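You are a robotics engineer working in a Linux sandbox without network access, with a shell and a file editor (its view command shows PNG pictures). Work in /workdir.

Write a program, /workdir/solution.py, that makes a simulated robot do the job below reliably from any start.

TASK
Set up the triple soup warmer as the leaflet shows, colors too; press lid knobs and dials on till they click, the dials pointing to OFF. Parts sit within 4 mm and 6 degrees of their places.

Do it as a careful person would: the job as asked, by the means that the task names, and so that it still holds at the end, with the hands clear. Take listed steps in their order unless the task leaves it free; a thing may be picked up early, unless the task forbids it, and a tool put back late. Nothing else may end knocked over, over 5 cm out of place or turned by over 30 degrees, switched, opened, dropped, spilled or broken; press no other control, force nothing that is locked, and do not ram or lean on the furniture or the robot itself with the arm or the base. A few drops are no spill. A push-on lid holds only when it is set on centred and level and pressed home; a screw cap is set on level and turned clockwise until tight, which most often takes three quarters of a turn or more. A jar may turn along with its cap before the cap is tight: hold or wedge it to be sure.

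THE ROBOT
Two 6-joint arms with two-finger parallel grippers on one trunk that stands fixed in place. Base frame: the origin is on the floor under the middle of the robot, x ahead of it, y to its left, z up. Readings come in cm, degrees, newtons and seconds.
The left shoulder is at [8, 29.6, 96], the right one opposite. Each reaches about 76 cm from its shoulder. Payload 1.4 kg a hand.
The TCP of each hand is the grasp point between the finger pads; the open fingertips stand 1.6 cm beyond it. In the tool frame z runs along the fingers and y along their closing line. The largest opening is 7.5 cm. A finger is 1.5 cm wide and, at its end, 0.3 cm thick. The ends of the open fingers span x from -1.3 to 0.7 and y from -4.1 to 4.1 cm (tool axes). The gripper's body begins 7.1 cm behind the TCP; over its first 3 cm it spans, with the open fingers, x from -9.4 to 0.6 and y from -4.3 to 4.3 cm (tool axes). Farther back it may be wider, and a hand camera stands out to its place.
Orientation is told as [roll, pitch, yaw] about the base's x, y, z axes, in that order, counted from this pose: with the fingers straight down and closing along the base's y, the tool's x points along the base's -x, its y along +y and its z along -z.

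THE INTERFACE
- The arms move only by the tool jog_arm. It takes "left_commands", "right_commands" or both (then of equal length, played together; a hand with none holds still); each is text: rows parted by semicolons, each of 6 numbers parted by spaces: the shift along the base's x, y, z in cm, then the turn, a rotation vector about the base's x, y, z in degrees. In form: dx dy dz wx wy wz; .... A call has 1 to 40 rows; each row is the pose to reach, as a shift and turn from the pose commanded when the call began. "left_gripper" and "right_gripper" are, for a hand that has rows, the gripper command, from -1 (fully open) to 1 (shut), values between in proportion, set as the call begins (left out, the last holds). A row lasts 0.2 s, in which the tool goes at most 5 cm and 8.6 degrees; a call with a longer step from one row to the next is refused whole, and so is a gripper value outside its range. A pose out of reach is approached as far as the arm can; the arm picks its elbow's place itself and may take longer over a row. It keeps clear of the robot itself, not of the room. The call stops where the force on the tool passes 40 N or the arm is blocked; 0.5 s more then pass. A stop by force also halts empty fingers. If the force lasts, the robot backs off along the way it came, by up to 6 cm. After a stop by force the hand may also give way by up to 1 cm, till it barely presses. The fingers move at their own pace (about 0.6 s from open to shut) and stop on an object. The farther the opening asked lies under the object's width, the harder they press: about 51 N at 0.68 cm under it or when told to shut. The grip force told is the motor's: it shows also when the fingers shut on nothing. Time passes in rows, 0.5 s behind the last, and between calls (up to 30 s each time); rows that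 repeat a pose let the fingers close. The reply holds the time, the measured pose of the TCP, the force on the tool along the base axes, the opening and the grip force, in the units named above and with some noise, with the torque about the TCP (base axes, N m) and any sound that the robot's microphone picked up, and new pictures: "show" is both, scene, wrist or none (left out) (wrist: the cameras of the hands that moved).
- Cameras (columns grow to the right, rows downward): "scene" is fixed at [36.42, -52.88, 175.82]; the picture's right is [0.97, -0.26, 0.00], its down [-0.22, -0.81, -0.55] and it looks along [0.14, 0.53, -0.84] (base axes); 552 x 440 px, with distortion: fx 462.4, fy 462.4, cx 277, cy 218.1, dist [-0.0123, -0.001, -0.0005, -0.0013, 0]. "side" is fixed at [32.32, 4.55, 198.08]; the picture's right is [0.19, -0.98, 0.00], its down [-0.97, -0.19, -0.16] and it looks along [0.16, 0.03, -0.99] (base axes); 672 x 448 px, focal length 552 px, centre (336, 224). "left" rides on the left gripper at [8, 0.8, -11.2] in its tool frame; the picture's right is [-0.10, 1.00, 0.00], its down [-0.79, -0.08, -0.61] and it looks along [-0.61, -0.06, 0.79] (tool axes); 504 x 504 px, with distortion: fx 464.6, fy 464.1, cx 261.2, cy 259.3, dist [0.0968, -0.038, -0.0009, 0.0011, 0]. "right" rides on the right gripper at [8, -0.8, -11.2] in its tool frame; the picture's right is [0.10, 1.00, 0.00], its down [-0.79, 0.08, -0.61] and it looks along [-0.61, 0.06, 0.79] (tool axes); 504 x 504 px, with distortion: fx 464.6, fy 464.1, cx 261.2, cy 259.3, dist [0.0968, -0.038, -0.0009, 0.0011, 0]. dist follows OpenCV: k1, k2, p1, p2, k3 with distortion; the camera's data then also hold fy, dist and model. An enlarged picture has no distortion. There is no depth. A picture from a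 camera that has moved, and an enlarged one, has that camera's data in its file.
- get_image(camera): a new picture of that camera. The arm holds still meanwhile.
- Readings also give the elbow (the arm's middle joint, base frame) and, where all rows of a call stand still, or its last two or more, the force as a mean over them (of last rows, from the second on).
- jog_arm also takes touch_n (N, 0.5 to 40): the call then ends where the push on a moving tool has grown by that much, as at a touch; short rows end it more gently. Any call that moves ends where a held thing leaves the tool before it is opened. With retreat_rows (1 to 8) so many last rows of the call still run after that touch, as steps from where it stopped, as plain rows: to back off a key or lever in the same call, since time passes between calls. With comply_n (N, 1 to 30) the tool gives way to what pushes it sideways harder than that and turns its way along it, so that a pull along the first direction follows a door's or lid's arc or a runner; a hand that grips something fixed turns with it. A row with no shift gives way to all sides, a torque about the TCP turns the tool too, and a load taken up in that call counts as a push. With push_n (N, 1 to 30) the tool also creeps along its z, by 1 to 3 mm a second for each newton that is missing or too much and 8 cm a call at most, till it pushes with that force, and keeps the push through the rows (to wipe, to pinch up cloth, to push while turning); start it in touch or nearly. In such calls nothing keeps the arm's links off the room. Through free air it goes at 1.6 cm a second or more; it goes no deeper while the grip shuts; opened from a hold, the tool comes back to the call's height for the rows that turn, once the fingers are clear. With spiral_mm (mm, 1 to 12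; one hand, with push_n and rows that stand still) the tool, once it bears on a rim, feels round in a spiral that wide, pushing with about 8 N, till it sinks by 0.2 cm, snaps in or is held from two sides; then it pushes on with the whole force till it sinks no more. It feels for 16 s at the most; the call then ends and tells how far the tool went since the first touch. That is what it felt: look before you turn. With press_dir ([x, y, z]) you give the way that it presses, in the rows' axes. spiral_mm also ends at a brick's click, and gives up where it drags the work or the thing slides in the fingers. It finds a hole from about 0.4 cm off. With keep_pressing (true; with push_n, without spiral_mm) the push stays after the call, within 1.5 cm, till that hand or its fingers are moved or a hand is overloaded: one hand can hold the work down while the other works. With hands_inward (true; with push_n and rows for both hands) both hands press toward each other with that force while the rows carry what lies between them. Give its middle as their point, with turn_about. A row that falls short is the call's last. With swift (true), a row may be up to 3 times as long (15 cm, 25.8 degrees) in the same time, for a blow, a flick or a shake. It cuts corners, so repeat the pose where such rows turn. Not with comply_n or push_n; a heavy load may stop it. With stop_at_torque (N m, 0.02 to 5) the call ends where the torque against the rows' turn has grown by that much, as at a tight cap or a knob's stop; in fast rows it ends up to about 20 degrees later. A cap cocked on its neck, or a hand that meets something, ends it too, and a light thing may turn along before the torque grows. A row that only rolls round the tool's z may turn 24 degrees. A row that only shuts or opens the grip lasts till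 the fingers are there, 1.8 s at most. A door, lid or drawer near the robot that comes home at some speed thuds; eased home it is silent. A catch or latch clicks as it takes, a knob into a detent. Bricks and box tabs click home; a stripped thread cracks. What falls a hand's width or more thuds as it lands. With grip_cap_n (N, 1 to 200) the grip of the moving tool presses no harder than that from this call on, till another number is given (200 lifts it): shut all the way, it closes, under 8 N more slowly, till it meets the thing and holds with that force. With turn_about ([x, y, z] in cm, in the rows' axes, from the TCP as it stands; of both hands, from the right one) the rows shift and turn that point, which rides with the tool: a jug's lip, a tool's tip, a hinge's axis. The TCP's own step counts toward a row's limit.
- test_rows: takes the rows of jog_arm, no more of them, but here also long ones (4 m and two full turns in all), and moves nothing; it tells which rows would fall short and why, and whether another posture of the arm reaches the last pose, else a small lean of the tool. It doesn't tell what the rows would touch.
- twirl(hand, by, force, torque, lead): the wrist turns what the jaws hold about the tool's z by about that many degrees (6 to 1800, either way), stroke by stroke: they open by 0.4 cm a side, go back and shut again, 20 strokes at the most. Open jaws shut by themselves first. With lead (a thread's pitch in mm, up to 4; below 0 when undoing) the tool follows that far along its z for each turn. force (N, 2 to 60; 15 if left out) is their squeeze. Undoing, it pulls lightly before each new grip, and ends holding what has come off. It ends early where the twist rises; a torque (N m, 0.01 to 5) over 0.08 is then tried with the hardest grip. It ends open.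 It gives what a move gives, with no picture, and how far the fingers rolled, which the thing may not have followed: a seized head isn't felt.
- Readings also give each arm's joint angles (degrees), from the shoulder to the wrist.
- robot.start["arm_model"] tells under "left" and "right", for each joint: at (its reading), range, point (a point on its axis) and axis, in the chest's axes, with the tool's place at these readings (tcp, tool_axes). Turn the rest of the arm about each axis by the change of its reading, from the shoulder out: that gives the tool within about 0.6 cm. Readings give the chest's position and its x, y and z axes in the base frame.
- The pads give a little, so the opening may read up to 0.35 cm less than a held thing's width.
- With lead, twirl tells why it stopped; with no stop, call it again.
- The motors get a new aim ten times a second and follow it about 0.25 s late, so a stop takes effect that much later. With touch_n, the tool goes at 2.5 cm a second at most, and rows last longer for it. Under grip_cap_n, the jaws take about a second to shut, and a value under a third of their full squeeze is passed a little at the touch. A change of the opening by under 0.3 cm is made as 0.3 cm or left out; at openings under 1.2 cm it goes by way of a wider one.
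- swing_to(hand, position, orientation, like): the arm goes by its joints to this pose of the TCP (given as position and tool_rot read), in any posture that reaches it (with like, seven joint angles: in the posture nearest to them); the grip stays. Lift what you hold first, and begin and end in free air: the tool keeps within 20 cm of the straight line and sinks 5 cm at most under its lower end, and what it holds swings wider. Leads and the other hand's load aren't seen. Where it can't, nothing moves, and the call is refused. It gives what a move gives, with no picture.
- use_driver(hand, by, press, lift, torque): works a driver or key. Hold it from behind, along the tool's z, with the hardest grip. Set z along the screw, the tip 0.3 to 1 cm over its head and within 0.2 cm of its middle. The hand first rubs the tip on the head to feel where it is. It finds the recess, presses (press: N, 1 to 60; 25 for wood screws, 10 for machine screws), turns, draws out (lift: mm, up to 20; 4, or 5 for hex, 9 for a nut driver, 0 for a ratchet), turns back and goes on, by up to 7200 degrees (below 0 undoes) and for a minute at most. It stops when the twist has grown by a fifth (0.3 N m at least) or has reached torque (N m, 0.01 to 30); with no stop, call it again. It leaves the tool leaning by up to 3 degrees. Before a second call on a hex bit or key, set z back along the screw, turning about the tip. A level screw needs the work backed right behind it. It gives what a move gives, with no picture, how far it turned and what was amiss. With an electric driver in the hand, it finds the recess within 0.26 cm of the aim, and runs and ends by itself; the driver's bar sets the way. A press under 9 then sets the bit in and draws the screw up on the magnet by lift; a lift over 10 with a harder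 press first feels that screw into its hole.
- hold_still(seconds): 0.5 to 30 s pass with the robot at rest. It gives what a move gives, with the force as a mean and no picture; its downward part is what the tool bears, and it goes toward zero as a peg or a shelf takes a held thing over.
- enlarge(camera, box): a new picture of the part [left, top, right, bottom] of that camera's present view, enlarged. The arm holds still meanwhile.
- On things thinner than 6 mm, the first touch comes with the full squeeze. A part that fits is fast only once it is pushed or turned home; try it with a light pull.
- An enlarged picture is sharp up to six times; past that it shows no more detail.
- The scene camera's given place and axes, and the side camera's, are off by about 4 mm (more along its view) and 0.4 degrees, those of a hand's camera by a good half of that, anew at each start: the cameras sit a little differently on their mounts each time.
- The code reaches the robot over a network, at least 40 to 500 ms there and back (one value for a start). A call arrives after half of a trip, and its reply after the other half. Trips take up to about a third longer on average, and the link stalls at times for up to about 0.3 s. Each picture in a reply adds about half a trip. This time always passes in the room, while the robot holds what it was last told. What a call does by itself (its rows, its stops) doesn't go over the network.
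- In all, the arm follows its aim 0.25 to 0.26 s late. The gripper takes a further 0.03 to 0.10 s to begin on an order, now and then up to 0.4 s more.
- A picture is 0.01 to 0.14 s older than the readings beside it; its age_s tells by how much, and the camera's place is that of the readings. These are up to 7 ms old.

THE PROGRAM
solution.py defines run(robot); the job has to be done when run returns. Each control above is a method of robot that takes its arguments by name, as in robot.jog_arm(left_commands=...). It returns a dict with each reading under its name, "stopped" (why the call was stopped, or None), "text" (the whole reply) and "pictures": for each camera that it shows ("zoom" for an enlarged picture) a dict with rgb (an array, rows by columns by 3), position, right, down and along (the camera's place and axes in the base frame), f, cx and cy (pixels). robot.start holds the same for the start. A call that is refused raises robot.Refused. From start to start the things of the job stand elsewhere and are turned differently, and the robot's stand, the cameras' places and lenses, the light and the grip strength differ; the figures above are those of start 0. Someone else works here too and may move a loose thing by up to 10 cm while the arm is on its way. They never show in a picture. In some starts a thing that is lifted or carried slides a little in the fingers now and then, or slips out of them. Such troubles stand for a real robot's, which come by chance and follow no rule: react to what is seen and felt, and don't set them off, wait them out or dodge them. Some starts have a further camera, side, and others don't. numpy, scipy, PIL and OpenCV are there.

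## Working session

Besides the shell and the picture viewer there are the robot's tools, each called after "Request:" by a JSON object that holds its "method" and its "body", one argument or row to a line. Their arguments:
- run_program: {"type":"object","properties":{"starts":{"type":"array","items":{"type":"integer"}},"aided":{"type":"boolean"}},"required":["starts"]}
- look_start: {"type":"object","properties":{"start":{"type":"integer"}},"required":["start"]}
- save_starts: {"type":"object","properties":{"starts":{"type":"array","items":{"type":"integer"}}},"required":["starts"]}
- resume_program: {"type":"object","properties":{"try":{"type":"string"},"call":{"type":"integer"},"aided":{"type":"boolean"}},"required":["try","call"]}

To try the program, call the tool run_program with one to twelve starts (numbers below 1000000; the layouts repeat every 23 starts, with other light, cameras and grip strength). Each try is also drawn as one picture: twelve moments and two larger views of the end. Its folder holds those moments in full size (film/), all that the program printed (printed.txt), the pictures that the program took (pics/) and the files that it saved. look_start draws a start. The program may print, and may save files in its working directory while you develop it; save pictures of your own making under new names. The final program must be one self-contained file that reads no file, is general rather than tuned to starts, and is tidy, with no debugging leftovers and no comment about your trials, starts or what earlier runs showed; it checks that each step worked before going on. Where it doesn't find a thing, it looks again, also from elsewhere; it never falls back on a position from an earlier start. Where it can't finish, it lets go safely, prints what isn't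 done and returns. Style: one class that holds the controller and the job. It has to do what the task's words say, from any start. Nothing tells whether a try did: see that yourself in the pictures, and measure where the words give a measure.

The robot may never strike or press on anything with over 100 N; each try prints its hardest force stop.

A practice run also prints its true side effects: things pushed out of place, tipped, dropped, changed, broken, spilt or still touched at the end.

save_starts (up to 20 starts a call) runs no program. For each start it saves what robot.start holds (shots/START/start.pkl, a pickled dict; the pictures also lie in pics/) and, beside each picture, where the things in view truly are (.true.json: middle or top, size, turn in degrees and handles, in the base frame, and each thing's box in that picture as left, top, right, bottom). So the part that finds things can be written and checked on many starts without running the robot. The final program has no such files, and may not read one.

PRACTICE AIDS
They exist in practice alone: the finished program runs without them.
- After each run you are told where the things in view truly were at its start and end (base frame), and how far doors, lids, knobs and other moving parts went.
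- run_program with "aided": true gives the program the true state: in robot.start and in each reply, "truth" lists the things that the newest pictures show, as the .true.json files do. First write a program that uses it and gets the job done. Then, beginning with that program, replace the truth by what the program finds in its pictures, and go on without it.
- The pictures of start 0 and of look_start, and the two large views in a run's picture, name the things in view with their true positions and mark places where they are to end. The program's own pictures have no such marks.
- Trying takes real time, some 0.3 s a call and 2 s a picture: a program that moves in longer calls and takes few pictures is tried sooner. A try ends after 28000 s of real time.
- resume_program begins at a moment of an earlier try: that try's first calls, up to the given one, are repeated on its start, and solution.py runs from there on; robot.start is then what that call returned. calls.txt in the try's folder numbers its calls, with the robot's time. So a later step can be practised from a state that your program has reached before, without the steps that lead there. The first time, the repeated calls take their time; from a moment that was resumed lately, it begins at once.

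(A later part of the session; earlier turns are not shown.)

```bash
cd /workdir && cat src/c_helpers.py
```

```text
# ---------------------------------------------------------------- the arms

SHOULDER, LINKS, ELBOW_KINK = np.array([2.0, 96.0]), np.array([26.4, 25.23, 7.4]), 13.76
WRIST = np.array([-4.4, 0.0, -16.63])
JOINT_RANGE = np.array([[-120, -30, 22, -86, 30, -116], [120, 116, 166, 86, 150, 116]])
FRICTION = np.array([0.22, 0.95, 0.48, 0.35, 0.5, 0.42])
STIFFNESS = np.array([80.0, 80.0, 80.0, 10.0, 10.0, 10.0])
PAD, FINGERTIP = np.array([-0.15, 0.0, 0.75]), np.array([0.65, 0.0, 1.6])
BACKLASH = np.array([0.1, 0.03, 0.0, 0.0, 0.12, 0.05])
SWAY, SWAY_RANGE = np.array([0.13, 0.13, 0.13, 0.3, 0.4, 0.25]), 40.0


def joint_points(side, q):
    """Shoulder, elbow and the two wrist points of the left (+1) or right (-1) arm."""
    angles = np.radians(np.cumsum(q[1:4]) - [0, ELBOW_KINK, 0])
    plane = SHOULDER + np.cumsum(np.r_[[[0, 0]], LINKS[:, None] * np.c_[np.sin(angles), np.cos(angles)]], axis=0)
    yaw = np.radians(-side * q[0])
    return np.c_[6 + plane[:, 0] * np.cos(yaw), 30 * side + plane[:, 0] * np.sin(yaw), plane[:, 1]]


def forward(side, q):
    wrist = Rotation.from_euler("YXZ", [q[1:4].sum() - 180, side * (q[4] - 90), side * q[5]], degrees=True)
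    rotation = turn([0, 0, -side * q[0]]) @ wrist.as_matrix() @ DOWN
    return rigid(rotation, joint_points(side, q)[3] - rotation @ WRIST)


def joints_for(side, pose):
    """Joint angles for one or many tool poses; out of reach, the elbow comes out straight."""
    x, y, z = (pose[..., :3, :3] @ WRIST + pose[..., :3, 3] - (6, 30 * side, 0)).T
    yaw = np.degrees(np.arctan2(y, x))
    hand = turn(np.multiply.outer(-yaw, UP)) @ pose[..., :3, :3] @ DOWN
    pitch, sway, roll = Rotation.from_matrix(hand).as_euler("YXZ", degrees=True).T
    out = np.hypot(x, y) - SHOULDER[0] + LINKS[2] * np.sin(np.radians(pitch))
    up = z - SHOULDER[1] + LINKS[2] * np.cos(np.radians(pitch))
    upper, lower = LINKS[:2]
    bend = np.arccos(np.clip((out ** 2 + up ** 2 - upper ** 2 - lower ** 2) / (2 * upper * lower), -1, 1))
    shoulder = np.degrees(np.arctan2(out, up) - np.arctan2(lower * np.sin(bend), upper + lower * np.cos(bend)))
    elbow = np.degrees(bend) + ELBOW_KINK
    return np.stack([-side * yaw, shoulder, elbow, pitch + 180 - shoulder - elbow, 90 + side * sway, side * roll], -1)


def joint_room(q):
    """How many degrees the joints keep from their limits."""
    return np.minimum(q - JOINT_RANGE[0], JOINT_RANGE[1] - q).min(-1)


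def joint_twists(side, q):
    """Columns: the tool's twist for one degree of each joint."""
    pose = forward(side, q)
    return np.array([between(pose, forward(side, q + step)) * 100 for step in np.eye(6) / 100]).T


def lead_for(side, q, force):
    """How far the joints' aims must lie beyond their angles for the tool to push with this force."""
    return np.degrees(np.degrees(joint_twists(side, q)[:3]).T @ force / 100 / STIFFNESS)


def grasps_for(rule):
    """Tool poses in a part's frame, by wall, tilt and azimuth, and their tilts."""
    tilts, azimuths = np.arange(2.0, 72, 3), (0, 180) if rule.flat else range(0, 360, 8)
    poses = np.zeros((len(rule.walls), len(tilts), len(azimuths), 4, 4))
    spins = np.array([at(yaw=azimuth) for azimuth in azimuths])
    for i, wall in enumerate(rule.walls):
        for j, tilt in enumerate(tilts):
            axes = pointing(0, tilt)
            poses[i, j] = spins @ rigid(axes, (rule.ahead - axes[0] @ PAD, wall, rule.tips - axes[2] @ FINGERTIP))
    return poses, tilts[:, None]


def stances(kind):
    """The poses in which a part can come to lie on level ground, with its middle over the origin."""
    rule, cloud = HANDLING[kind], SHAPES[kind].cloud
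    for tip in (0, *rule.falls):
        for yaw in range(0, 360, 12) if tip % 180 or rule.flat else (0,):
            axes = turn([0, 0, yaw]) @ turn([0, tip, 0])
            points = cloud @ axes.T
            yield rigid(axes, -np.r_[points.mean(0)[:2], points[:, 2].min()])


def straight_line(start, end):
    twist = between(start, end)
    count = int(max(np.linalg.norm(twist[:3]), np.linalg.norm(twist[3:]) / 3)) + 1
    return np.array([screw(twist * (i + 1) / count, start[:3, 3]) @ start for i in range(count)])


# ---------------------------------------------------------------- pictures

DIRECTIONS, FAINT = 12, 0.25
FIT_SLACK, GROUP_SLACK, SEARCH_SLACK = ([shift] * 3 + [swing] * 3 for shift, swing in ((0.02, 0.06), (0.2, 0.5), (0.35, 6)))


def camera_pose(picture):
    axes = np.array([picture["right"], picture["down"], picture["along"]], float).T
    return rigid(Rotation.from_matrix(axes).as_matrix(), picture["position"])


def lens_of(picture):
    return Record(focal=np.array([picture["f"], picture.get("fy", picture["f"])]),
                  centre=np.array([picture["cx"], picture["cy"]]) - 0.5,
                  dist=picture.get("dist", np.zeros(5)), size=np.array(picture["rgb"].shape[1::-1]))


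def project(lens, points):
    """Pixels of points given in the camera's frame."""
    depth = np.maximum(points[..., 2], 0.5)
    x, y = points[..., 0] / depth, points[..., 1] / depth
    k1, k2, p1, p2, k3 = lens.dist
    r = np.minimum(x * x + y * y, 1.2)
    gain = 1 + r * (k1 + r * (k2 + r * k3))
    return np.stack([x * gain + 2 * p1 * x * y + p2 * (r + 2 * x * x),
                     y * gain + p1 * (r + 2 * y * y) + 2 * p2 * x * y], -1) * lens.focal + lens.centre


def framed(lens, points, margin=4):
    pixels = project(lens, points)
    return (points[:, 2] > 2) & (pixels > margin).all(1) & (pixels < lens.size - margin).all(1)


def sample(image, pixels):
    pixels = pixels.astype(np.float32)
    return cv2.remap(image, pixels[..., 0], pixels[..., 1], cv2.INTER_LINEAR, borderMode=cv2.BORDER_REPLICATE)


def digest(picture):
    """A picture with its gradients, ready for matching."""
    image = cv2.GaussianBlur(picture["rgb"].astype(np.float32), (0, 0), 0.8)
    return Record(lens=lens_of(picture), image=image, maps={},
                  dx=cv2.Sobel(image, cv2.CV_32F, 1, 0) / 8, dy=cv2.Sobel(image, cv2.CV_32F, 0, 1) / 8,
                  gain=(cv2.GaussianBlur(image, (0, 0), 1.2) + 8) ** -0.5)


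def edge_maps(view, blur):
    """For each direction, how much nearer than usual each pixel lies to such an edge."""
    if not view.maps:
        dx, dy = (cv2.GaussianBlur(d, (0, 0), 0.7) * view.gain for d in (view.dx, view.dy))
        xx, xy, yy = (dx * dx).sum(2), (dx * dy).sum(2), (dy * dy).sum(2)
        angle, strength = np.arctan2(2 * xy, xx - yy) / 2, np.sqrt(np.hypot(2 * xy, xx - yy))
        parts = [(200 * strength * f(angle)).astype(np.int16) for f in (np.cos, np.sin)]
        ridges = (cv2.Canny(*parts, 200 * FAINT, 300 * FAINT, L2gradient=True) > 0) * strength / (strength + 3 * FAINT)
        view.maps[0] = [ridges * (np.abs(wrap(np.degrees(angle) - 180 * k / DIRECTIONS, 180)) < 17)
                        for k in range(DIRECTIONS)]
    if blur not in view.maps:
        disc = cv2.getStructuringElement(cv2.MORPH_ELLIPSE, (2 * blur + 1,) * 2)
        near = [cv2.GaussianBlur(cv2.dilate(m, disc), (0, 0), 0.7 * blur) for m in view.maps[0]]
        view.maps[blur] = np.pad([m - 0.7 * cv2.blur(m, (12 * blur + 9,) * 2) for m in near], ((0, 0), (1, 1), (1, 1)))
    return view.maps[blur]


def without_edges(view, pixels):
    """A copy of a view in which the edges at these pixels don't count."""
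    edge_maps(view, 1)
    mask = np.ones(view.image.shape[:2], np.uint8)
    mask[tuple(np.rint(pixels[:, ::-1]).astype(int).T)] = 0
    mask = cv2.erode(mask, np.ones((5, 5)))
    return Record(lens=view.lens, maps={0: [ridges * mask for ridges in view.maps[0]]})


def edge_score(view, poses, points, tangents, blur):
    """How well the edge samples fit the picture at each of many poses in the camera's frame."""
    maps, scores = edge_maps(view, blur), []
    ends = np.vstack([points, points + 0.05 * tangents]).astype(np.float32)
    for batch in np.array_split(poses.astype(np.float32), len(poses) // 1000 + 1):
        pixels, ahead = np.split(project(view.lens, ends @ batch[:, :3, :3].transpose(0, 2, 1) + batch[:, None, :3, 3]), 2, 1)
        along = ahead - pixels
        direction = np.rint(np.arctan2(along[..., 0], -along[..., 1]) * DIRECTIONS / np.pi).astype(int) % DIRECTIONS
        cell = np.clip(np.rint(pixels) + 1, 0, view.lens.size + 1).astype(int)
        scores.append(maps[direction, cell[..., 1], cell[..., 0]].mean(1))
    return np.concatenate(scores)


def edge_motion(lens, points, tangents, pivot):
    """Pixels and normals of edge samples, and their motion along the normals for a twist about the pivot."""
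    pixels = project(lens, points)
    along = unit(project(lens, points + 0.01 * tangents) - pixels)
    normals = np.c_[-along[:, 1], along[:, 0]]
    shifts = np.stack([((project(lens, points + step) - pixels) * normals).sum(1) * 100 for step in np.eye(3) / 100], 1)
    return pixels, normals, np.c_[shifts, np.radians(np.cross(points - pivot, shifts))]


def edges_across(view, pixels, normals, reach):
    """Offsets and weights of the picture's edges along each normal."""
    steps = np.arange(-reach - 1, reach + 1.01)
    along = normals[:, ::-1] * (1, -1)
    grid = pixels[:, None] + steps[:, None] * normals[:, None]
    dx, dy = (sum(sample(d, grid + k * along[:, None]) for k in (-1.5, 0, 1.5)) / 3 for d in (view.dx, view.dy))
    nx, ny = normals[:, 0, None, None], normals[:, 1, None, None]
    across, gain = dx * nx + dy * ny, sample(view.gain, grid)
    strength = np.linalg.norm(across * gain, axis=2) - 1.2 * np.linalg.norm((dx * ny - dy * nx) * gain, axis=2)
    slope = np.linalg.norm(across, axis=2)
    a, b, c = slope[:, :-2], slope[:, 1:-1], slope[:, 2:]
    strength = np.maximum(strength[:, 1:-1] - 0.6 * FAINT, 0) * ((b > a) & (b >= c))
    return steps[1:-1] + np.clip(0.5 * (a - c) / np.minimum(a - 2 * b + c, -1e-6), -1, 1), strength / (strength + 2 * FAINT)


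def likely_twists(view, points, tangents, pivot, cov, random):
    """The few best twists of an edge model within its uncertainty, by a coarse-to-fine search."""
    few = slice(None, None, len(points) // 130 + 1)
    points, tangents = points[few], tangents[few]
    root = np.linalg.cholesky(cov)
    motion = edge_motion(view.lens, points, tangents, pivot)[2] @ root
    power, modes = np.linalg.eigh(motion.T @ motion / len(points))
    root, reach = root @ modes, np.sqrt(np.abs(power)) + 1e-6
    if reach.max() < 1:
        return [np.zeros(6)]
    cells = {blur: np.prod(np.maximum(1, 3 * reach / blur)) for blur in (1, 2, 4)}
    blur = min([b for b in cells if cells[b] < 1500], default=4)
    draws = random.normal(size=(int(np.clip(2 * cells[blur], 300, 40000)), 6)) * 1.4 * (reach > blur / 3)
    for blur in [b for b in (4, 2, 1) if b <= blur] + [1]:
        twists = draws @ root.T
        poses = np.zeros((len(draws), 3, 4))
        poses[:, :, :3], poses[:, :, 3] = turn(twists[:, 3:]), pivot + twists[:, :3]
        score = edge_score(view, poses, points - pivot, tangents, blur) - (draws ** 2).sum(1) / 200
        best = []
        for i in np.argsort(-score)[:400]:
            if len(best) < 24 and (not best or np.linalg.norm((draws[best] - draws[i]) * reach, axis=1).min() > 1.3 * blur):
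                best.append(i)
        leaders = [twists[i] for i in best[:4] if score[i] > score[best[0]] - 0.05]
        kept = draws[best + best[:4] * 3]
        draws = np.vstack([kept] + [kept + random.normal(size=kept.shape) * np.minimum(0.7, 0.6 * blur / reach)
                                    for _ in range(20)])
    return leaders


def settle(view, points, tangents, pivot, cov, twist):
    """Fits an edge model to the nearest edges: its twist, the information gained and the share that fits."""
    prior = np.linalg.inv(cov)
    for widths in ((1.8, 1.5, 1.2), (1.2, 1.0, 0.8), (0.8, 0.8)):
        pose = screw(twist, pivot)
        moved = carry(pose, points)
        pixels, normals, motion = edge_motion(view.lens, moved, tangents @ pose[:3, :3].T, pivot + twist[:3])
        offsets, weights = edges_across(view, pixels, normals, 5)
        scatter = 0.5 ** 2 + (0.025 * view.lens.focal[0] / moved[:, 2]) ** 2
        step = np.zeros(6)
        for width in widths:
            misses = offsets - (motion @ step)[:, None]
            belief = weights * np.exp(-misses ** 2 / (2 * width ** 2 * np.maximum(1, scatter[:, None])))
            belief /= 0.15 + belief.sum(1, keepdims=True)
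            share = 1 / (scatter * (4 + belief.sum() / 25))
            information = motion.T @ (motion * (belief.sum(1) * share)[:, None])
            step = np.linalg.solve(information + prior, motion.T @ ((belief * offsets).sum(1) * share) - prior @ twist)
        twist = twist + step
    found, tolerance = np.minimum(3 * weights, 1), np.maximum(1, np.sqrt(scatter))[:, None]
    hits = (found * (np.abs(misses) < tolerance)).max(1).mean()
    chance = min(0.5, (found * (np.abs(misses) > 2) * tolerance / 3.5).sum(1).mean())
    return Record(twist=twist, information=information, count=len(points), quality=(hits - chance) / (1 - chance),
                  score=belief.sum(1).mean() - twist @ prior @ twist / 150)
```

```bash
cd /workdir && cat src/d_estimate.py
```

```text
# ---------------------------------------------------------------- the controller and the job

class SoupWarmerJob:
    def __init__(self, robot):
        self.robot = robot
        self.random = np.random.default_rng(0)
        self.frames, self.things, self.cov = [], [], np.zeros((0, 0))
        self.boards, self.seats, self.snaps = {}, [], 0
        pictures = robot.start["pictures"]
        self.fixed = [self.add_camera(name, None, camera_pose(pictures[name]), pictures[name], 0.5, 0.4)
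                      for name in ("scene", "side") if name in pictures]
        self.arms = [self.add_arm("left", 1), self.add_arm("right", -1)]

    # ------------------------------------------------------------ frames and their filter

    def add_frame(self, name, parent, pose, sigma, **more):
        size = len(self.cov)
        self.cov = np.pad(self.cov, (0, 6))
        frame = Record(name=name, parent=parent, pose=pose, slots=slice(size, size + 6),
                       basis=np.eye(6), learnt=np.zeros(6), **more)
        self.frames.append(frame)
        self.loosen(frame, sigma)
        return frame

    def add_camera(self, name, parent, pose, picture, shift, swing):
        return self.add_frame(name, parent, pose, [shift] * 3 + [swing] * 3, lens=lens_of(picture))

    def add_arm(self, name, side):
        start, arm = self.robot.start, Record(name=name, side=side, slack=np.zeros(6), load=None, finger_fits=0)
        arm.base = self.add_frame(name + " base", None, at(8, 30 * side, 96), [0.4] * 3 + [0.2, 0.5, 0.2])
        arm.flange = self.add_frame(name + " joints", arm.base, np.eye(4), [0.5, 1.0, 1.0, 2.0, 1.5, 3.5])
        arm.bend = self.add_frame(name + " bend", arm.flange, np.eye(4), [0.25] * 3 + [0.5] * 3)
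        arm.hand = self.add_frame(name + " hand", arm.bend, np.eye(4), SWAY)
        arm.fingers = [self.add_frame("finger", arm.hand, np.eye(4), np.zeros(6), kind="finger", shape=shape_)
                       for shape_ in FINGERS]
        self.take_reading(arm, start)
        arm.aim, arm.sag = arm.q, np.zeros(6)
        arm.mount = inverse(arm.read) @ camera_pose(start["pictures"][name])
        arm.camera = self.add_camera(name, arm.hand, arm.mount, start["pictures"][name], 0.2, 0.25)
        arm.body = shape([np.zeros((0, 10))], camera_bodies(arm.mount), step=0.9)
        arm.cloud = np.vstack([arm.body.cloud] + [skin(body, 2.2) for body in HAND_BODIES])
        return arm

    def take_reading(self, arm, reply):
        angles = reply[arm.name + "_tool_rot"]
        self.set_read(arm, rigid(Rotation.from_euler("xyz", angles, degrees=True).as_matrix() @ DOWN,
                                 reply[arm.name + "_position"]))
        arm.gap, arm.force = reply[arm.name + "_finger_gap"], np.array(reply[arm.name + "_wrist_force"])
        for finger, side in zip(arm.fingers, (1, -1)):
            finger.pose = at(y=side * arm.gap / 2)

    def set_read(self, arm, pose):
        """Takes in where the motors say the tool is; what was learnt about its sway fades with the way gone."""
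        q = joints_for(arm.side, pose)
        way = q - getattr(arm, "q", q)
        arm.q, arm.read, arm.slack = q, pose, np.clip(arm.slack - way, -BACKLASH, BACKLASH)
        true = q + arm.slack + arm.flange.learnt
        arm.flange.pose = at(-8, -30 * arm.side, -96) @ forward(arm.side, true)
        arm.flange.basis = np.kron(np.eye(2), arm.flange.pose[:3, :3].T) @ joint_twists(arm.side, true)
        kept = np.exp(-np.linalg.norm(way) / SWAY_RANGE)
        arm.hand.pose = screw(kept * between(np.eye(4), arm.hand.pose))
        self.remap(arm.hand, kept * np.eye(6))
        self.loosen(arm.hand, SWAY * np.sqrt(1 - kept ** 2))

    def world(self, frame):
        return np.eye(4) if frame is None else self.world(frame.parent) @ frame.pose

    def relative(self, frame, origin):
        return inverse(self.world(origin)) @ self.world(frame)

    def drift(self, frame):
        """Maps the filter's errors to a frame's twist, in world axes about the world's origin."""
        if frame is None:
            return np.zeros((6, len(self.cov)))
        matrix = self.drift(frame.parent)
        matrix[:, frame.slots] += in_world(self.world(frame)) @ frame.basis
        return matrix

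    def drift_from(self, frame, origin):
        """The same for its twist against another frame, in its own axes."""
        return np.linalg.solve(in_world(self.world(frame)), self.drift(frame) - self.drift(origin))

    def doubt(self, frame, origin):
        matrix = self.drift_from(frame, origin)
        return np.sqrt(np.abs(np.diag(matrix @ self.cov @ matrix.T)))

    def loosen(self, frame, sigma):
        self.cov[frame.slots, frame.slots] += np.diag(np.square(sigma)) if np.ndim(sigma) == 1 else sigma

    def remap(self, frame, matrix):
        self.cov[frame.slots] = matrix @ self.cov[frame.slots]
        self.cov[:, frame.slots] = self.cov[:, frame.slots] @ matrix.T

    def reset(self, frame, parent, pose, sigma):
        frame.parent, frame.pose = parent, pose
        self.remap(frame, np.zeros((6, 6)))
        self.loosen(frame, sigma)

    def hang(self, frame, parent):
        """Lets a frame ride on another one from now on."""
        change = np.eye(len(self.cov))
        change[frame.slots] = self.drift_from(frame, parent)
        self.cov = change @ self.cov @ change.T
        frame.pose, frame.parent = self.relative(frame, parent), parent

    def correct(self, matrix, cov, information, twist):
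        """The filter's update, from a fitted twist whose prior covariance was cov."""
        cross = self.cov @ matrix.T
        change = cross @ np.linalg.solve(cov, twist)
        self.cov -= cross @ information @ np.linalg.solve(np.eye(len(cov)) + cov @ information, cross.T)
        self.cov = (self.cov + self.cov.T) / 2
        for frame in self.frames:
            step = screw(frame.basis @ change[frame.slots])
            frame.pose, frame.learnt = frame.pose @ step, frame.learnt + change[frame.slots]
            if hasattr(frame, "kind") and np.trace(step) < 3.999:
                self.remap(frame, np.kron(np.eye(2), step[:3, :3].T))

    def observe(self, matrix, values, sigma):
        """The filter's update from measured values of some of its errors."""
        cov = matrix @ self.cov @ matrix.T + 1e-8 * np.eye(len(matrix))
        noise = np.diag(np.square(sigma))
        self.correct(matrix, cov, np.linalg.inv(noise), cov @ np.linalg.solve(cov + noise, values))

    def rest_on(self, part, pose):
        """Tells the filter that a part stands level at the height of this pose on its parent."""
        error = between(np.eye(4), inverse(part.pose) @ at(*part.pose[:2, 3], pose[2, 3], heading(part.pose)))
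        self.observe(self.drift_from(part, part.parent)[2:5], error[2:5], [0.04, 0.4, 0.4])

    # ------------------------------------------------------------ seeing

    def arm_solids(self, arm, links=True):
        pose = self.world(arm.hand)
        solids = placed(HAND_SOLIDS, pose)
        for finger in arm.fingers:
            solids += placed(finger.shape.solids, pose @ finger.pose)
        if links:
            points = joint_points(arm.side, arm.q)
            solids += [solid(beam(a, b, 4.2)) for a, b in zip(points, points[1:])] + placed(arm.body.solids, pose)
        return solids

    def present(self):
        return [thing for thing in self.things if not thing.lost]

    def solids_of(self, things):
        return [s for thing in things for s in placed(thing.shape.solids, self.world(thing))]

    def blockers(self, camera):
        solids = [s for arm in self.arms for s in self.arm_solids(arm, camera is not arm.camera)]
        return solids + self.solids_of(self.present())

    def visible_edges(self, view, thing, spacing=3.5):
        """Points and tangents of the edges that a thing should show, in the camera's frame."""
        eye, pose, edges = self.world(view.camera), self.world(thing), thing.shape.edges
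        points, normals, facing = outline(edges, carry(inverse(pose), eye[:3, 3]))
        seen = inverse(eye) @ pose
        local = carry(seen, points)
        density = facing * SAMPLE_STEP * view.lens.focal[0] / np.maximum(local[:, 2], 2) / spacing
        keep = np.flatnonzero((edges[:, 9] < density) & framed(view.lens, local))
        keep = keep[~hidden(view.blockers, carry(pose, points[keep]), eye[:3, 3])]
        keep = keep[::len(keep) // 500 + 1]
        tangents = unit(edges[keep, 3:6] - edges[keep, 7:8] * normals[keep])
        return local[keep], tangents @ seen[:3, :3].T

    def fit(self, view, things, slack=FIT_SLACK, jump=None, needed=0.4):
        """Fits things to a picture as one rigid group; with jump, the first may have moved by that covariance."""
        shown = [self.visible_edges(view, thing) for thing in things]
        points, tangents = (np.vstack(part) for part in zip(*shown))
        if len(points) < 20:
            return None
        pivot = points.mean(0)
        to_pivot = np.linalg.inv(in_world(self.world(view.camera) @ at(*pivot)))
        drift = sum(len(s[0]) * self.drift(thing) for s, thing in zip(shown, things) if len(s[0])) / len(points)
        matrix = to_pivot @ (drift - self.drift(view.camera))
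        cov = matrix @ self.cov @ matrix.T + np.diag(np.square(slack))
        if jump is not None:
            cov += matrix[:, things[0].slots] @ jump @ matrix[:, things[0].slots].T
        points, tangents = points[::len(points) // 600 + 1], tangents[::len(points) // 600 + 1]
        fit = max((settle(view, points, tangents, pivot, cov, twist)
                   for twist in likely_twists(view, points, tangents, pivot, cov, self.random)), key=lambda f: f.score)
        fit.matrix, fit.cov, fit.good = matrix, cov, fit.quality > needed + 3 / fit.count
        return fit

    def accept(self, fit):
        if fit and fit.good:
            self.correct(fit.matrix, fit.cov, fit.information, fit.twist)
        return fit

    def track(self, view, thing, jump):
        """Fits one thing where it should be, or where it has slipped or been pushed to if that fits clearly better."""
        fit = self.fit(view, [thing])
        holder = next((arm for arm in self.arms if arm.load is thing), None)
        if fit and fit.quality < 0.9 and (holder is None or view.camera is holder.camera):
            moved = self.fit(view, [thing], jump=jump)
            if moved and moved.good and moved.score > fit.score + 0.07:
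                self.loosen(thing, jump)
                self.accept(moved)
                view.blockers = self.blockers(view.camera)
                return self.accept(self.fit(view, [thing], GROUP_SLACK))
        return self.accept(fit)

    def jump_of(self, thing):
        """The covariance of a sudden move: a slide between the pads, or a push over the table."""
        if any(arm.load is thing for arm in self.arms):
            pad = lever(thing.pose[:3, 3] - PAD)
            root = np.kron(np.eye(2), thing.pose[:3, :3].T) @ pad @ np.diag([0.35, 0.06, 0.35, 1.5, 6, 1.5])
            return root @ root.T
        return np.diag(np.square([0.5, 0.5, 0.05, 0.5, 0.5, 4] if thing.kind in HANDLING
                                 else [0.3, 0.3, 0.01, 0.02, 0.02, 0.7]))

    def take_view(self, camera, around=None, size=11):
        """A new picture; a fixed camera's is enlarged around a point."""
        if around is None:
            picture = self.robot.get_image(camera=camera.name)["pictures"][camera.name]
        else:
            point, lens = carry(inverse(self.world(camera)), around), camera.lens
            half = lens.size * np.clip(size * lens.focal[0] / point[2] / lens.size[1], 1 / 12, 0.5)
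            centre = np.clip(project(lens, point), half, lens.size - half)
            box = [int(v) for v in np.r_[centre - half, centre + half]]
            picture = self.robot.enlarge(camera=camera.name, box=box)["pictures"]["zoom"]
        for arm in self.arms:
            if camera is arm.camera:
                self.set_read(arm, camera_pose(picture) @ inverse(arm.mount))
        view = digest(picture)
        view.camera, view.blockers = camera, self.blockers(camera)
        return view

    def study(self, view, focus=()):
        """Corrects the filter from a picture. Returns how well each thing in focus fits, None where it isn't in view."""
        for arm in self.arms:
            if view.camera is arm.camera and arm.finger_fits < 4 and arm.gap > 4 and arm.load is None:
                fit = self.accept(self.fit(view, arm.fingers, [0.08] * 3 + [0.1] * 3, needed=0.5))
                arm.finger_fits += bool(fit and fit.good)
                view.blockers = self.blockers(view.camera)
        counts = [(len(self.visible_edges(view, t)[0]), t) for t in self.present()
                  if not any(arm.load is t for arm in self.arms)]
        still = [t for count, t in sorted(counts, key=lambda pair: -pair[0]) if count >= 20]
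        if still and self.doubt(view.camera, still[0])[3:].max() > 0.3:
            self.accept(self.fit(view, still, GROUP_SLACK, needed=0.25))
            view.blockers = self.blockers(view.camera)
        others = [t for t in still if not any(t is f for f in focus)]
        for thing in others[:6] + [t for t in others[6:] if t.sightings < 2]:
            self.note(view, thing, self.accept(self.fit(view, [thing])))
        return [self.note(view, thing, self.track(view, thing, self.jump_of(thing))) for thing in focus]

    def note(self, view, thing, fit):
        """Counts a sighting and reads the thing's colour or pointer."""
        if fit and fit.good:
            thing.sightings += 1
            if thing.kind in COLOURED:
                colours = self.colours_at(view, thing, COLOURED[thing.kind])
                if np.isfinite(colours[:, 0]).sum() > 8:
                    red, green = np.nanmedian(colours, axis=0)[:2]
                    thing.tints.append((red - green) / (red + green + 10))
            if thing.kind == "dial":
                self.read_pointer(view, thing)
        return fit and fit.good

    def colours_at(self, view, thing, points):
        eye, points = self.world(view.camera), carry(self.world(thing), points)
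        local = carry(inverse(eye), points)
        colours = sample(view.image, project(view.lens, local)[None])[0]
        colours[hidden(view.blockers, points, eye[:3, 3]) | ~framed(view.lens, local)] = np.nan
        return colours

    def read_pointer(self, view, dial):
        """Measures the dial's turn from its red stripe, which lies along its -x."""
        eye = self.relative(view.camera, dial)[:3, 3] - 1.8 * UP
        scale = view.lens.focal[0] * eye[2] / (eye @ eye)
        angles = np.arange(-180, 180, 2.0)
        rays = -np.c_[np.cos(np.radians(angles)), np.sin(np.radians(angles)), 0 * angles]
        colours = self.colours_at(view, dial, np.vstack([r * rays + 1.82 * UP for r in (0.7, 0.85, 1.0, 1.15)]))
        redness = ((colours[:, 0] - colours[:, 1]) / (colours[:, 0] + colours[:, 1] + 20)).reshape(4, -1).mean(0)
        if scale < 5 or np.isfinite(redness).mean() < 0.5:
            return
        redness -= np.nanmedian(redness)
        peak = np.nanargmax(redness)
        around = redness[(peak + np.arange(-10, 11)) % len(angles)]
        if redness[peak] > 0.06 and np.isfinite(around).all():
            weights = np.maximum(around - 0.4 * redness[peak], 0)
            angle = wrap(angles[peak] + 2 * weights @ np.arange(-10, 11) / weights.sum())
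            if abs(angle) > 5 + 3 * self.doubt(dial, view.camera)[5]:
                self.loosen(dial, [0, 0, 0, 0, 0, abs(angle)])
            self.observe(self.drift_from(dial, view.camera)[5:], [angle], [0.7 + 20 / scale])
            dial.pointer_seen = True

    def look(self, arm, focus, far=0, enough=None):
        """Looks with a hand's camera, then with up to so many others, until enough() or they lose sight of the focus.

        Returns for each picture whether the last thing in focus was where it is now believed to be.
        """
        results = [self.study(self.take_view(arm.camera), focus)[-1]] if arm else []
        others = self.fixed + [other.camera for other in self.arms if other is not arm] if far else []
        sights = [len(self.visible_edges(Record(camera=c, lens=c.lens, blockers=self.blockers(c)), focus[-1], 0.5)[0])
                  for c in others]
        for i in np.argsort(sights)[::-1][:far]:
            if sights[i] > 25 and not (enough and any(results) and enough()):
                around = carry(self.world(focus[-1]), 2 * UP)
                results.append(self.study(self.take_view(others[i], around), focus)[-1])
        return results

    def measure(self, arm, part, against, accuracy):
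        """Looks until a part's place against another frame is known that well. Returns whether it was seen."""
        focus = [against, part] if hasattr(against, "kind") else [part]
        return any(self.look(arm, focus, 3, lambda: self.doubt(part, against)[:2].max() < accuracy))
```

```bash
cd /workdir && cat src/e_motion.py
```

```text
    # ------------------------------------------------------------ moving

    def joints(self, arm, poses):
        """The joint readings at which the hand truly has these poses."""
        back = at(8, 30 * arm.side, 96) @ inverse(arm.base.pose)
        return joints_for(arm.side, back @ poses @ inverse(arm.bend.pose @ arm.hand.pose)) - arm.flange.learnt

    def hand_at(self, arm, q):
        flange = at(-8, -30 * arm.side, -96) @ forward(arm.side, q + arm.flange.learnt)
        return arm.base.pose @ flange @ arm.bend.pose @ arm.hand.pose

    def send(self, arm, aims, may_stop=False, **options):
        """Plays commanded joint angles as rows, and notes snaps and a part that leaves the fingers."""
        steps = []
        for start, end in zip([arm.aim, *aims], aims):
            far = between(forward(arm.side, start), forward(arm.side, end))
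            count = int(max(np.linalg.norm(far[:3]) / 4.7, np.linalg.norm(far[3:]) / 8)) + 1
            steps += list(np.linspace(start, end, count + 1)[1:])
        for first in range(0, len(steps), 40):
            origin, batch = forward(arm.side, arm.aim), steps[first:first + 40]
            rows = ";".join(" ".join(f"{v:.4f}" for v in between(origin, forward(arm.side, aim))) for aim in batch)
            reply = self.robot.jog_arm(**{arm.name + "_commands": rows}, **options)
            self.take_reading(arm, reply)
            arm.aim = arm.q if reply["stopped"] else batch[-1]
            self.snaps += "snap" in reply["text"]
            part = arm.load
            if part and arm.gap < HANDLING[part.kind].width - 0.7:
                self.hang(part, None)
                arm.load, part.lost = None, True
                raise RuntimeError(f"the {part.name} slipped out of the fingers")
            if reply["stopped"]:
                if may_stop:
                    return
                raise RuntimeError(reply["stopped"])

    def ease_aim(self, arm, *aims):
        """Takes the joints' aims gently through these, with no regard to where the arm is."""
        rows = []
        for start, end in zip([arm.aim, *aims], aims):
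            rows += list(np.linspace(start, end, int(np.abs(end - start).sum() / 5) + 2)[1:])
        self.send(arm, rows + rows[-1:], may_stop=True)

    def holding_lead(self, arm, q):
        """How far the aims must lie beyond the joints to bear the arm's and the load's weight."""
        return arm.sag + (lead_for(arm.side, q, HANDLING[arm.load.kind].weight * UP) if arm.load else 0)

    def glide(self, arm, legs, speed=1.0, free=True, **options):
        """Follows legs of joint angles, easing each in and out and leading the joints through their friction."""
        aims, q, lead, way = [], arm.q, arm.aim - arm.q, np.zeros(6)
        for leg in legs:
            leg = np.vstack([q, leg])
            poses = [forward(arm.side, point) for point in leg]
            moves = np.array([between(a, b) for a, b in zip(poses, poses[1:])])
            rows = np.max([np.linalg.norm(moves[:, :3], axis=1) / 4, np.linalg.norm(moves[:, 3:], axis=1) / 6.8,
                           np.abs(np.diff(leg, axis=0)).max(1) / 10], axis=0)
            length = np.r_[0, np.cumsum(rows + 1e-6)]
            share = np.linspace(0, 1, int(1.5 * length[-1] / speed) + 3)
            track = np.array([np.interp(share ** 2 * (3 - 2 * share) * length[-1], length, joint) for joint in leg.T]).T
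            for i, point in enumerate(track):
                ahead = track[min(i + 2, len(track) - 1)] - track[max(i - 1, 0)]
                way = np.where(np.abs(ahead) > 0.02, np.sign(ahead), way)
                middle = self.holding_lead(arm, point)
                change = np.where(way == 0, np.clip(lead - middle, -FRICTION / 2, FRICTION / 2), way * FRICTION) + middle - lead
                lead = lead + change * min(0.7 if i == 0 else 1, 1.3 / (np.abs(change[:3]).max() + 1e-6),
                                           2.5 / (np.abs(change[3:]).max() + 1e-6))
                aims.append(point + lead)
            q = leg[-1]
        self.send(arm, aims + aims[-1:], **options)
        if free:
            if np.linalg.norm(between(arm.read, forward(arm.side, q)) / ([2] * 3 + [5] * 3)) > 1:
                raise RuntimeError(f"the {arm.name} hand fell short of its goal")
            arm.sag = np.clip(arm.sag + 0.2 * np.abs(way) * (q - arm.q), -2.5, 2.5)

    def set_grip(self, arm, gap):
        self.send(arm, [arm.aim], **{arm.name + "_gripper": float(np.clip(1 - gap / 3.75, -1, 1))})

    def within_reach(self, arm, pose, pivot):
        """The pose, tipped about the pivot by a few degrees where the joints need that."""
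        for angle in (0, 1, 2, 3, 4, 5, 6, 8):
            tipped = screw(np.r_[0, 0, 0, -angle * pose[:3, 1]], pivot) @ pose
            if joint_room(self.joints(arm, tipped)) > 0:
                return tipped
        raise RuntimeError(f"the {arm.name} hand can't reach that far")

    def move_straight(self, arm, pose, speed=0.6, free=True):
        poses = straight_line(self.world(arm.hand), pose)
        q = self.joints(arm, poses)
        q += np.sign(q[-1] - arm.q) * BACKLASH * (np.abs(q[-1] - arm.q) > 0.2)
        self.glide(arm, [np.clip(q, *(JOINT_RANGE + [[-1], [1]]))], speed, free)

    def steer(self, arm, pose, point, tolerance, tries=4):
        """Small corrections until a point that rides with the hand is where this pose puts it; returns the miss."""
        weights, leeway = np.array([1, 1, 0.5, 0.035, 0.035, 0.03]), np.array([0, 0, 0.12, 0.6, 0.6, 0.6])
        for done in range(tries + 1):
            hand = self.world(arm.hand)
            error = between(hand @ at(*point), pose @ at(*point))
            error -= np.clip(error, -leeway, leeway)
            if done == tries or np.linalg.norm(weights * error) < tolerance * (1 + 0.25 * done):
                return np.linalg.norm(error[:2])
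            moves = weights[:, None] * (lever(hand[:3, :3] @ point) @ joint_twists(arm.side, arm.q))
            damping = np.diag(np.array([0.1, 0.12, 0.08, 0.01, 0.01, 0.005]) ** 2)
            step = np.linalg.solve(moves.T @ moves + damping, moves.T @ (weights * error))
            step = np.where(np.abs(step) < 0.06, 0, step + np.sign(step) * BACKLASH + arm.slack)
            self.glide(arm, [np.clip(arm.q + step, *(JOINT_RANGE + [[-1], [1]]))])

    def push(self, arm, pose, forces):
        """Leans toward a pose with each of these further forces in turn."""
        q = self.joints(arm, pose)
        self.ease_aim(arm, *[q + self.holding_lead(arm, q) + lead_for(arm.side, q, force) for force in forces])

    # ------------------------------------------------------------ planning ways

    def obstacles(self, without=None):
        """Solids to keep clear of: the things, the table, the leaflet and the room's right side."""
        solids = [s for thing in self.present() if thing is not without for s in placed(thing.shape.bulk, self.world(thing))]
        if "warmer" in self.boards:
            solids += placed([LEAFLET_SPACE], self.world(self.boards["warmer"]))
        return solids + ROOM

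    def finger_cloud(self, gap):
        return np.vstack([finger.cloud + (0, side * gap / 2, 0) for finger, side in zip(FINGERS, (1, -1))])

    def raised(self, arm, q, height):
        """Joint angles that take the hand up to a height: straight while they can, then by the shoulder."""
        path, pose = [q], self.hand_at(arm, q)
        while pose[2, 3] < height - 0.3:
            above = self.joints(arm, at(z=1) @ pose)
            if joint_room(above) < min(4, joint_room(q)):
                above = q - [0, 1.2, 0, 0, 0, 0]
            q, pose = above, self.hand_at(arm, above)
            path.append(q)

    def travel(self, arm, pose, gap=None):
        """Goes up, across and down to a pose, by the lowest way that keeps clear."""
        goal = self.joints(arm, pose)
        solids = self.obstacles(arm.load) + [s for other in self.arms if other is not arm for s in self.arm_solids(other)]
        cloud = np.vstack([arm.cloud, self.finger_cloud(max(arm.gap, gap or 0))]
                          + ([carry(arm.load.pose, arm.load.shape.cloud)] if arm.load else []))
        lowest, ways = min(pose[2, 3], self.world(arm.hand)[2, 3]), []
        ends = gaps(solids, np.array([self.hand_at(arm, arm.q), pose]), cloud).min(0)
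        for height in lowest + np.arange(0, 26, 2.5):
            up, down = self.raised(arm, arm.q, height), self.raised(arm, goal, height)[::-1]
            count = int(np.abs(down[0] - up[-1]).max() / 1.5) + 2
            across = np.linspace(up[-1], down[0], count)
            poses = np.array([self.hand_at(arm, q) for q in np.vstack([up, across, down])])
            near = [np.linalg.norm(poses[:, :2, 3] - poses[i, :2, 3], axis=1) for i in (0, -1)]
            needed = np.min([np.full(len(poses), 2.2)] + [end - 0.3 + 0.6 * far for end, far in zip(ends, near)], axis=0)
            spare = (gaps(solids, poses, cloud).min(0) - needed).min()
            ways.append((spare, [leg[1:] for leg in (up, across, down) if len(leg) > 1]))
            if spare > 0:
                break
        spare, legs = max(ways, key=lambda way: way[0])
        if spare < -1.2:
            raise RuntimeError(f"there is no clear way for the {arm.name} hand")
        options = {} if gap is None else {arm.name + "_gripper": float(1 - gap / 3.75)}
        self.glide(arm, legs, 0.8 if arm.load else 1.0, **options)

    def rise(self, arm, height):
        self.glide(arm, [self.raised(arm, arm.q, self.world(arm.hand)[2, 3] + height)[1:]], 0.5)

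    def park(self, *arms):
        for arm in arms:
            pose = rigid(pointing(*PARKS[arm.name][1]), PARKS[arm.name][0])
            if np.linalg.norm(self.world(arm.hand)[:3, 3] - pose[:3, 3]) > 4:
                self.travel(arm, pose, 7.5)

    def make_room_for(self, arm):
        self.park(*(other for other in self.arms if other is not arm))
```

```bash
cd /workdir && sed -n 1,250p src/f_job.py
```

```text
    # ------------------------------------------------------------ finding things

    def add_thing(self, name, kind, parent, pose):
        thing = self.add_frame(name, parent, pose, np.zeros(6), kind=kind, shape=SHAPES[kind], lost=True,
                               sightings=0, tints=[], pointer_seen=False, seat=None, tries=0)
        self.things.append(thing)
        return thing

    def find_board(self, view, group, beside):
        """Searches a picture for a board with its parts: the warmer anywhere, the others around it."""
        board = group[0]
        if beside is None:
            self.reset(board, None, at(60, 12, TABLE), [8, 22, 0.01, 0.02, 0.02, 8])
        else:
            self.reset(board, None, levelled(self.world(self.boards["warmer"])) @ at(*beside),
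                       [3, 4, 0.01, 0.02, 0.02, 4] if board.kind == "rack" else [5, 7, 0.01, 0.02, 0.02, 9])
        for part in group[1:]:
            self.reset(part, board, part.home[1], [0.3, 0.3, 0.02, 0.3, 0.3, 90 if part.kind == "dial" else 2])
        for slack, needed in (([0.5] * 3 + [1] * 3, 0.2), (GROUP_SLACK, 0.42)):
            view.blockers = self.blockers(view.camera) + self.solids_of(group)
            fit = self.fit(view, group, slack, needed=needed)
            if not (fit and fit.good and fit.count > 150):
                return
            self.accept(fit)
        self.boards[board.name] = board
        for thing in group:
            thing.lost = False
        view.blockers = self.blockers(view.camera)
        for thing in group:
            self.note(view, thing, self.accept(self.fit(view, [thing])))

    def outlooks(self):
        """Pictures of the table: from the fixed cameras, then from the hands in several places."""
        for camera in self.fixed:
            yield self.take_view(camera)
        for name, position, angles in OUTLOOKS:
            arm = next(arm for arm in self.arms if arm.name == name)
            self.make_room_for(arm)
            self.travel(arm, rigid(pointing(*angles), position), 7.5)
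            yield self.take_view(arm.camera)

    def survey(self):
        """Finds the boards and their parts, and shows each hand the table so that its errors become known."""
        groups = []
        for name, (kind, beside, parts) in BOARDS.items():
            group = [self.add_thing(name, kind, None, np.eye(4))]
            for part_kind, x, y in parts:
                group.append(self.add_thing(part_kind, part_kind, group[0], at(x, y, TRAY)))
                group[-1].home = group[0], group[-1].pose
            groups.append((group, beside))
        self.park(*self.arms)
        for view in self.outlooks():
            self.study(view)
            for group, beside in groups:
                close = group[0].kind != "rack" or view.camera.parent is not None
                if group[0].lost and close and (beside is None or "warmer" in self.boards):
                    self.find_board(view, group, beside)
            if len(self.boards) == len(BOARDS) and all(self.doubt(arm.bend, None)[3:].max() < 1 for arm in self.arms):
                break
        missing = [name for name in BOARDS if name not in self.boards]
        if missing:
            raise RuntimeError("I didn't find the " + " and the ".join(missing))
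        self.park(*self.arms)
        for board in self.boards.values():
            for camera in self.fixed:
                self.study(self.take_view(camera, self.world(board)[:3, 3] + 3 * UP, 19))

    def views_of(self, point, size=17):
        """Enlarged pictures of a place from the fixed cameras and the parked hands."""
        self.park(*self.arms)
        for camera in self.fixed + [arm.camera for arm in self.arms]:
            if framed(camera.lens, carry(inverse(self.world(camera)), [point]), 25)[0]:
                yield self.take_view(camera, point, size)

    def view_from_above(self, point):
        """A picture of a place from whichever hand gets a clear look down on it."""
        for tilt in (5, 15, 25, 35, 45):
            for arm in sorted(self.arms, key=lambda arm: -arm.side * point[1]):
                axes = pointing(np.degrees(np.arctan2(point[1] - 30 * arm.side, point[0] - 6)), tilt)
                pose = rigid(axes, point - axes @ (-5, 0, 24))
                clear = gaps(self.obstacles(), pose[None], np.vstack([arm.cloud, self.finger_cloud(7.5)])).min()
                if joint_room(self.joints(arm, pose)) > 5 and clear >= 3:
                    self.make_room_for(arm)
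                    self.travel(arm, pose, 7.5)
                    return [self.take_view(arm.camera)]
        return []

    def likely_poses(self, part, views, centre):
        """The poses around a point, standing or lying, at which edges that nothing else explains fit a part."""
        grid = centre[:2] + np.mgrid[-14:14:0.35, -14:14:0.35].reshape(2, -1).T
        spots = np.c_[grid, heights(self.solids_of(self.present()), grid, TABLE)]
        bare = [without_edges(view, np.vstack([project(view.lens, self.visible_edges(view, thing, 1)[0])
                                               for thing in self.present()])) for view in views]
        found = []
        for stance in stances(part.kind):
            self.reset(part, None, at(*centre) @ stance, np.zeros(6))
            scores = np.zeros(len(spots))
            for view, edges in zip(views, bare):
                alone = Record(camera=view.camera, lens=view.lens, blockers=self.solids_of([part]))
                points, tangents = self.visible_edges(alone, part, 2)
                if len(points) > 20:
                    few = self.random.permutation(len(points))[:48]
                    shifts = np.tile(np.eye(4), (len(spots), 1, 1))
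                    shifts[:, :3, 3] = (spots - centre) @ self.world(view.camera)[:3, :3]
                    scores += edge_score(edges, shifts, points[few], tangents[few], 4)
            for _ in range(3):
                best = scores.argmax()
                found.append((scores[best], at(*spots[best]) @ stance))
                scores[np.linalg.norm(spots - spots[best], axis=1) < 2] = -np.inf
        return [pose for _, pose in sorted(found, key=lambda entry: -entry[0])[:10]]

    def locate(self, part, views, centre):
        """Fits a lost part at its likely poses and keeps the best, if the pictures agree on it."""
        def with_part(view):
            return Record(**{**vars(view), "blockers": view.blockers + self.solids_of([part])})

        def merit(pose):
            self.reset(part, None, pose, SEARCH_SLACK)
            fits = [fit for view in views if (fit := self.fit(with_part(view), [part]))]
            weights = np.minimum([fit.count for fit in fits], 100)
            return weights @ [fit.quality for fit in fits] / (weights.sum() + 25)

        score, pose = max(((merit(pose), pose) for pose in self.likely_poses(part, views, centre)), key=lambda e: e[0])
        if score > 0.4:
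            self.reset(part, None, pose, SEARCH_SLACK)
            part.lost, part.tints, part.pointer_seen = False, [], False
            for view in views * 2:
                self.note(with_part(view), part, self.accept(self.fit(with_part(view), [part])))
        return not part.lost

    def search(self, part):
        """Finds a part that isn't where it should be: near there first, then all over the table."""
        last = self.world(part)
        near = np.r_[last[:2, 3], TABLE + 1]
        others = [np.array([x, y, TABLE + 1]) for x in (50, 72) for y in (-30, -6, 18, 42, 66)]
        for centre in [near] + sorted(others, key=lambda point: np.linalg.norm(point - near)):
            views = {}
            for more in (self.views_of, self.view_from_above):
                for view in more(centre):
                    self.study(view)
                    views[view.camera.name] = view
                if views and self.locate(part, list(views.values()), centre):
                    return
        self.reset(part, None, last, np.ones(6))
        raise RuntimeError(f"I can't find the {part.name}")

    # ------------------------------------------------------------ choosing grasps

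    def grasp_costs(self, arm, part, pose, grasps, lift):
        """The cost of each grasp with the part at this pose, from joint limits and clearance."""
        rule, hands = HANDLING[part.kind], (pose @ grasps).reshape(-1, 4, 4)
        q = self.joints(arm, hands)
        room = np.minimum(joint_room(q), joint_room(self.joints(arm, at(z=lift) @ hands)))
        costs, usable = np.full(len(hands), np.inf), (room > 3) & (np.abs(q[:, 5]) < 85)
        if usable.any():
            solids = self.obstacles(part)
            fingers = gaps(solids, hands[usable], self.finger_cloud(rule.opening), 1.2)
            body = gaps(solids, hands[usable], arm.cloud, 2.2)
            cost = (np.maximum(0, 16 - room[usable]) ** 2 / 80 + (q[usable, 5] / 55) ** 2 + ((q[usable, 4] - 90) / 35) ** 2
                    + (np.maximum(0, 60 - q[usable, 2]) / 25) ** 2 + 2 * ((1.2 - fingers) ** 2).sum(0) + 1.5 * ((2.2 - body) ** 2).sum(0))
            costs[usable] = np.where((fingers.min(0) > 0.1) & (body.min(0) > 0.35), cost, np.inf)
        return costs.reshape(grasps.shape[:-2])

    def plan(self, part, source, target, arms, any_turn=False):
        """The cheapest way for one hand to take a part from one place to another; places are (parent, pose, depth)."""
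        rule, best = HANDLING[part.kind], Record(cost=np.inf)
        grasps, tilts = grasps_for(rule)
        start, end = (steadied(self.world(parent) @ pose) for parent, pose, _ in (source, target))
        turns = (0, 180) if rule.symmetry == 180 else (0,)
        for arm in arms:
            taking = self.grasp_costs(arm, part, start, grasps, source[2] + 1) + ((tilts - 20) / 30) ** 2
            for drop, spin in [(d, s) for d in (rule.drops if target[2] else (0.05,)) for s in turns]:
                if taking.min() + drop >= best.cost:
                    break
                putting = self.grasp_costs(arm, part, end @ at(z=drop, yaw=spin), grasps, target[2] + 1.5 - drop) + 1.5 * drop
                free = any_turn or not rule.symmetry
                total = taking + (putting.min(2, keepdims=True) if free else putting)
                index = np.unravel_index(total.argmin(), total.shape)
                if total[index] < best.cost:
                    extra = 360 / total.shape[2] * (putting[index[:2]].argmin() - index[2]) if free else spin
                    best = Record(cost=total[index], arm=arm, grasp=grasps[index], drop=drop, source=source,
                                  target=(target[0], target[1] @ at(yaw=extra), target[2]))
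        return best

    def place_of(self, part):
        loose = part.parent is None or part.parent.kind == "tray"
        return part.parent, part.pose, 0 if loose else HANDLING[part.kind].entry

    def free_spots(self, part, near):
        """Places where a part can be set down for a while, well apart and the nearest to a point first."""
        rule = HANDLING[part.kind]
        if rule.flat:
            return [(*part.home, rule.entry)]
        foot = part.shape.cloud[part.shape.cloud[:, 2] < 0.1, 0].max() + 0.4
        spots, half = [], np.array([14, 13.5])
        grid = np.mgrid[-1:1:15j, -1:1:15j].reshape(2, -1).T * (half - min(foot, 2.1))
        poses = np.array([at(x, y, TRAY) for x, y in grid[(half - np.abs(grid)).max(1) > foot - 0.01]])
        for tray in (board for board in self.boards.values() if board.kind == "tray"):
            solids = [s for t in self.present() if t is not part and t is not tray for s in placed(t.shape.bulk, self.world(t))]
            clear = gaps(solids, self.world(tray) @ poses, part.shape.cloud, 2.5).min(0)
            spots += [(np.linalg.norm(carry(self.world(tray), pose[:3, 3])[:2] - near[:2]) - 4 * room, tray, pose)
                      for pose, room in zip(poses, clear) if room > 0.7]
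        chosen = []
        for _, tray, pose in sorted(spots, key=lambda spot: spot[0]):
            if all(other is not tray or np.linalg.norm(pose[:2, 3] - taken[:2, 3]) > 3.5 for other, taken, _ in chosen):
                chosen.append((tray, pose, 0))
        return chosen

    def next_move(self, part, seat):
        """Straight to the seat if a hand can do that well, else by way of a spot on a tray."""
        source, target = self.place_of(part), seat.place
        best = self.plan(part, source, target, self.arms)
        best.final, total = True, best.cost
        if total > 9:
            for spot in self.free_spots(part, np.array([30, 10]))[:4]:
                for spin in (-40, 0, 40) if part.kind == "dial" else (0,):
                    turned = heading(self.relative(seat.parent, spot[0])) + spin
                    stop = (spot[0], spot[1] @ at(yaw=turned * (part.kind == "dial")), spot[2])
                    onward = self.plan(part, stop, target, self.arms).cost + 3
                    first = self.plan(part, source, stop, self.arms) if onward < total else Record(cost=np.inf)
                    if first.cost + onward < total:
                        best, total = first, first.cost + onward
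                        best.final = False
        if not np.isfinite(total):
            raise RuntimeError(f"no hand can take the {part.name} to its place")
        return best

    # ------------------------------------------------------------ picking and placing

    def pick(self, part, move):
        """Looks at the part from just above, grips and lifts it."""
        arm, rule, expected = move.arm, HANDLING[part.kind], self.world(part)

        def hand(height):
            pose = at(z=height) @ steadied(self.world(part)) @ move.grasp
            return self.within_reach(arm, pose, pose[:3, 3])

        def check(far):
            results = self.look(arm, [part], far, lambda: True)
            part.lost = not any(results) and (far or results != [None])
            shift = between(expected, self.world(part))
            if part.lost or np.linalg.norm(shift[:3]) > 1.5 or abs(shift[5]) > 12 and rule.symmetry:
                raise RuntimeError(f"the {part.name} isn't where it was")

        over = min(part.shape.cloud[:, 2].max() - rule.tips, 2.5) + 1.2
        self.make_room_for(arm)
        self.travel(arm, hand(over), rule.opening)
        check(2)
        self.steer(arm, hand(over), PAD, 0.35, 2)
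```

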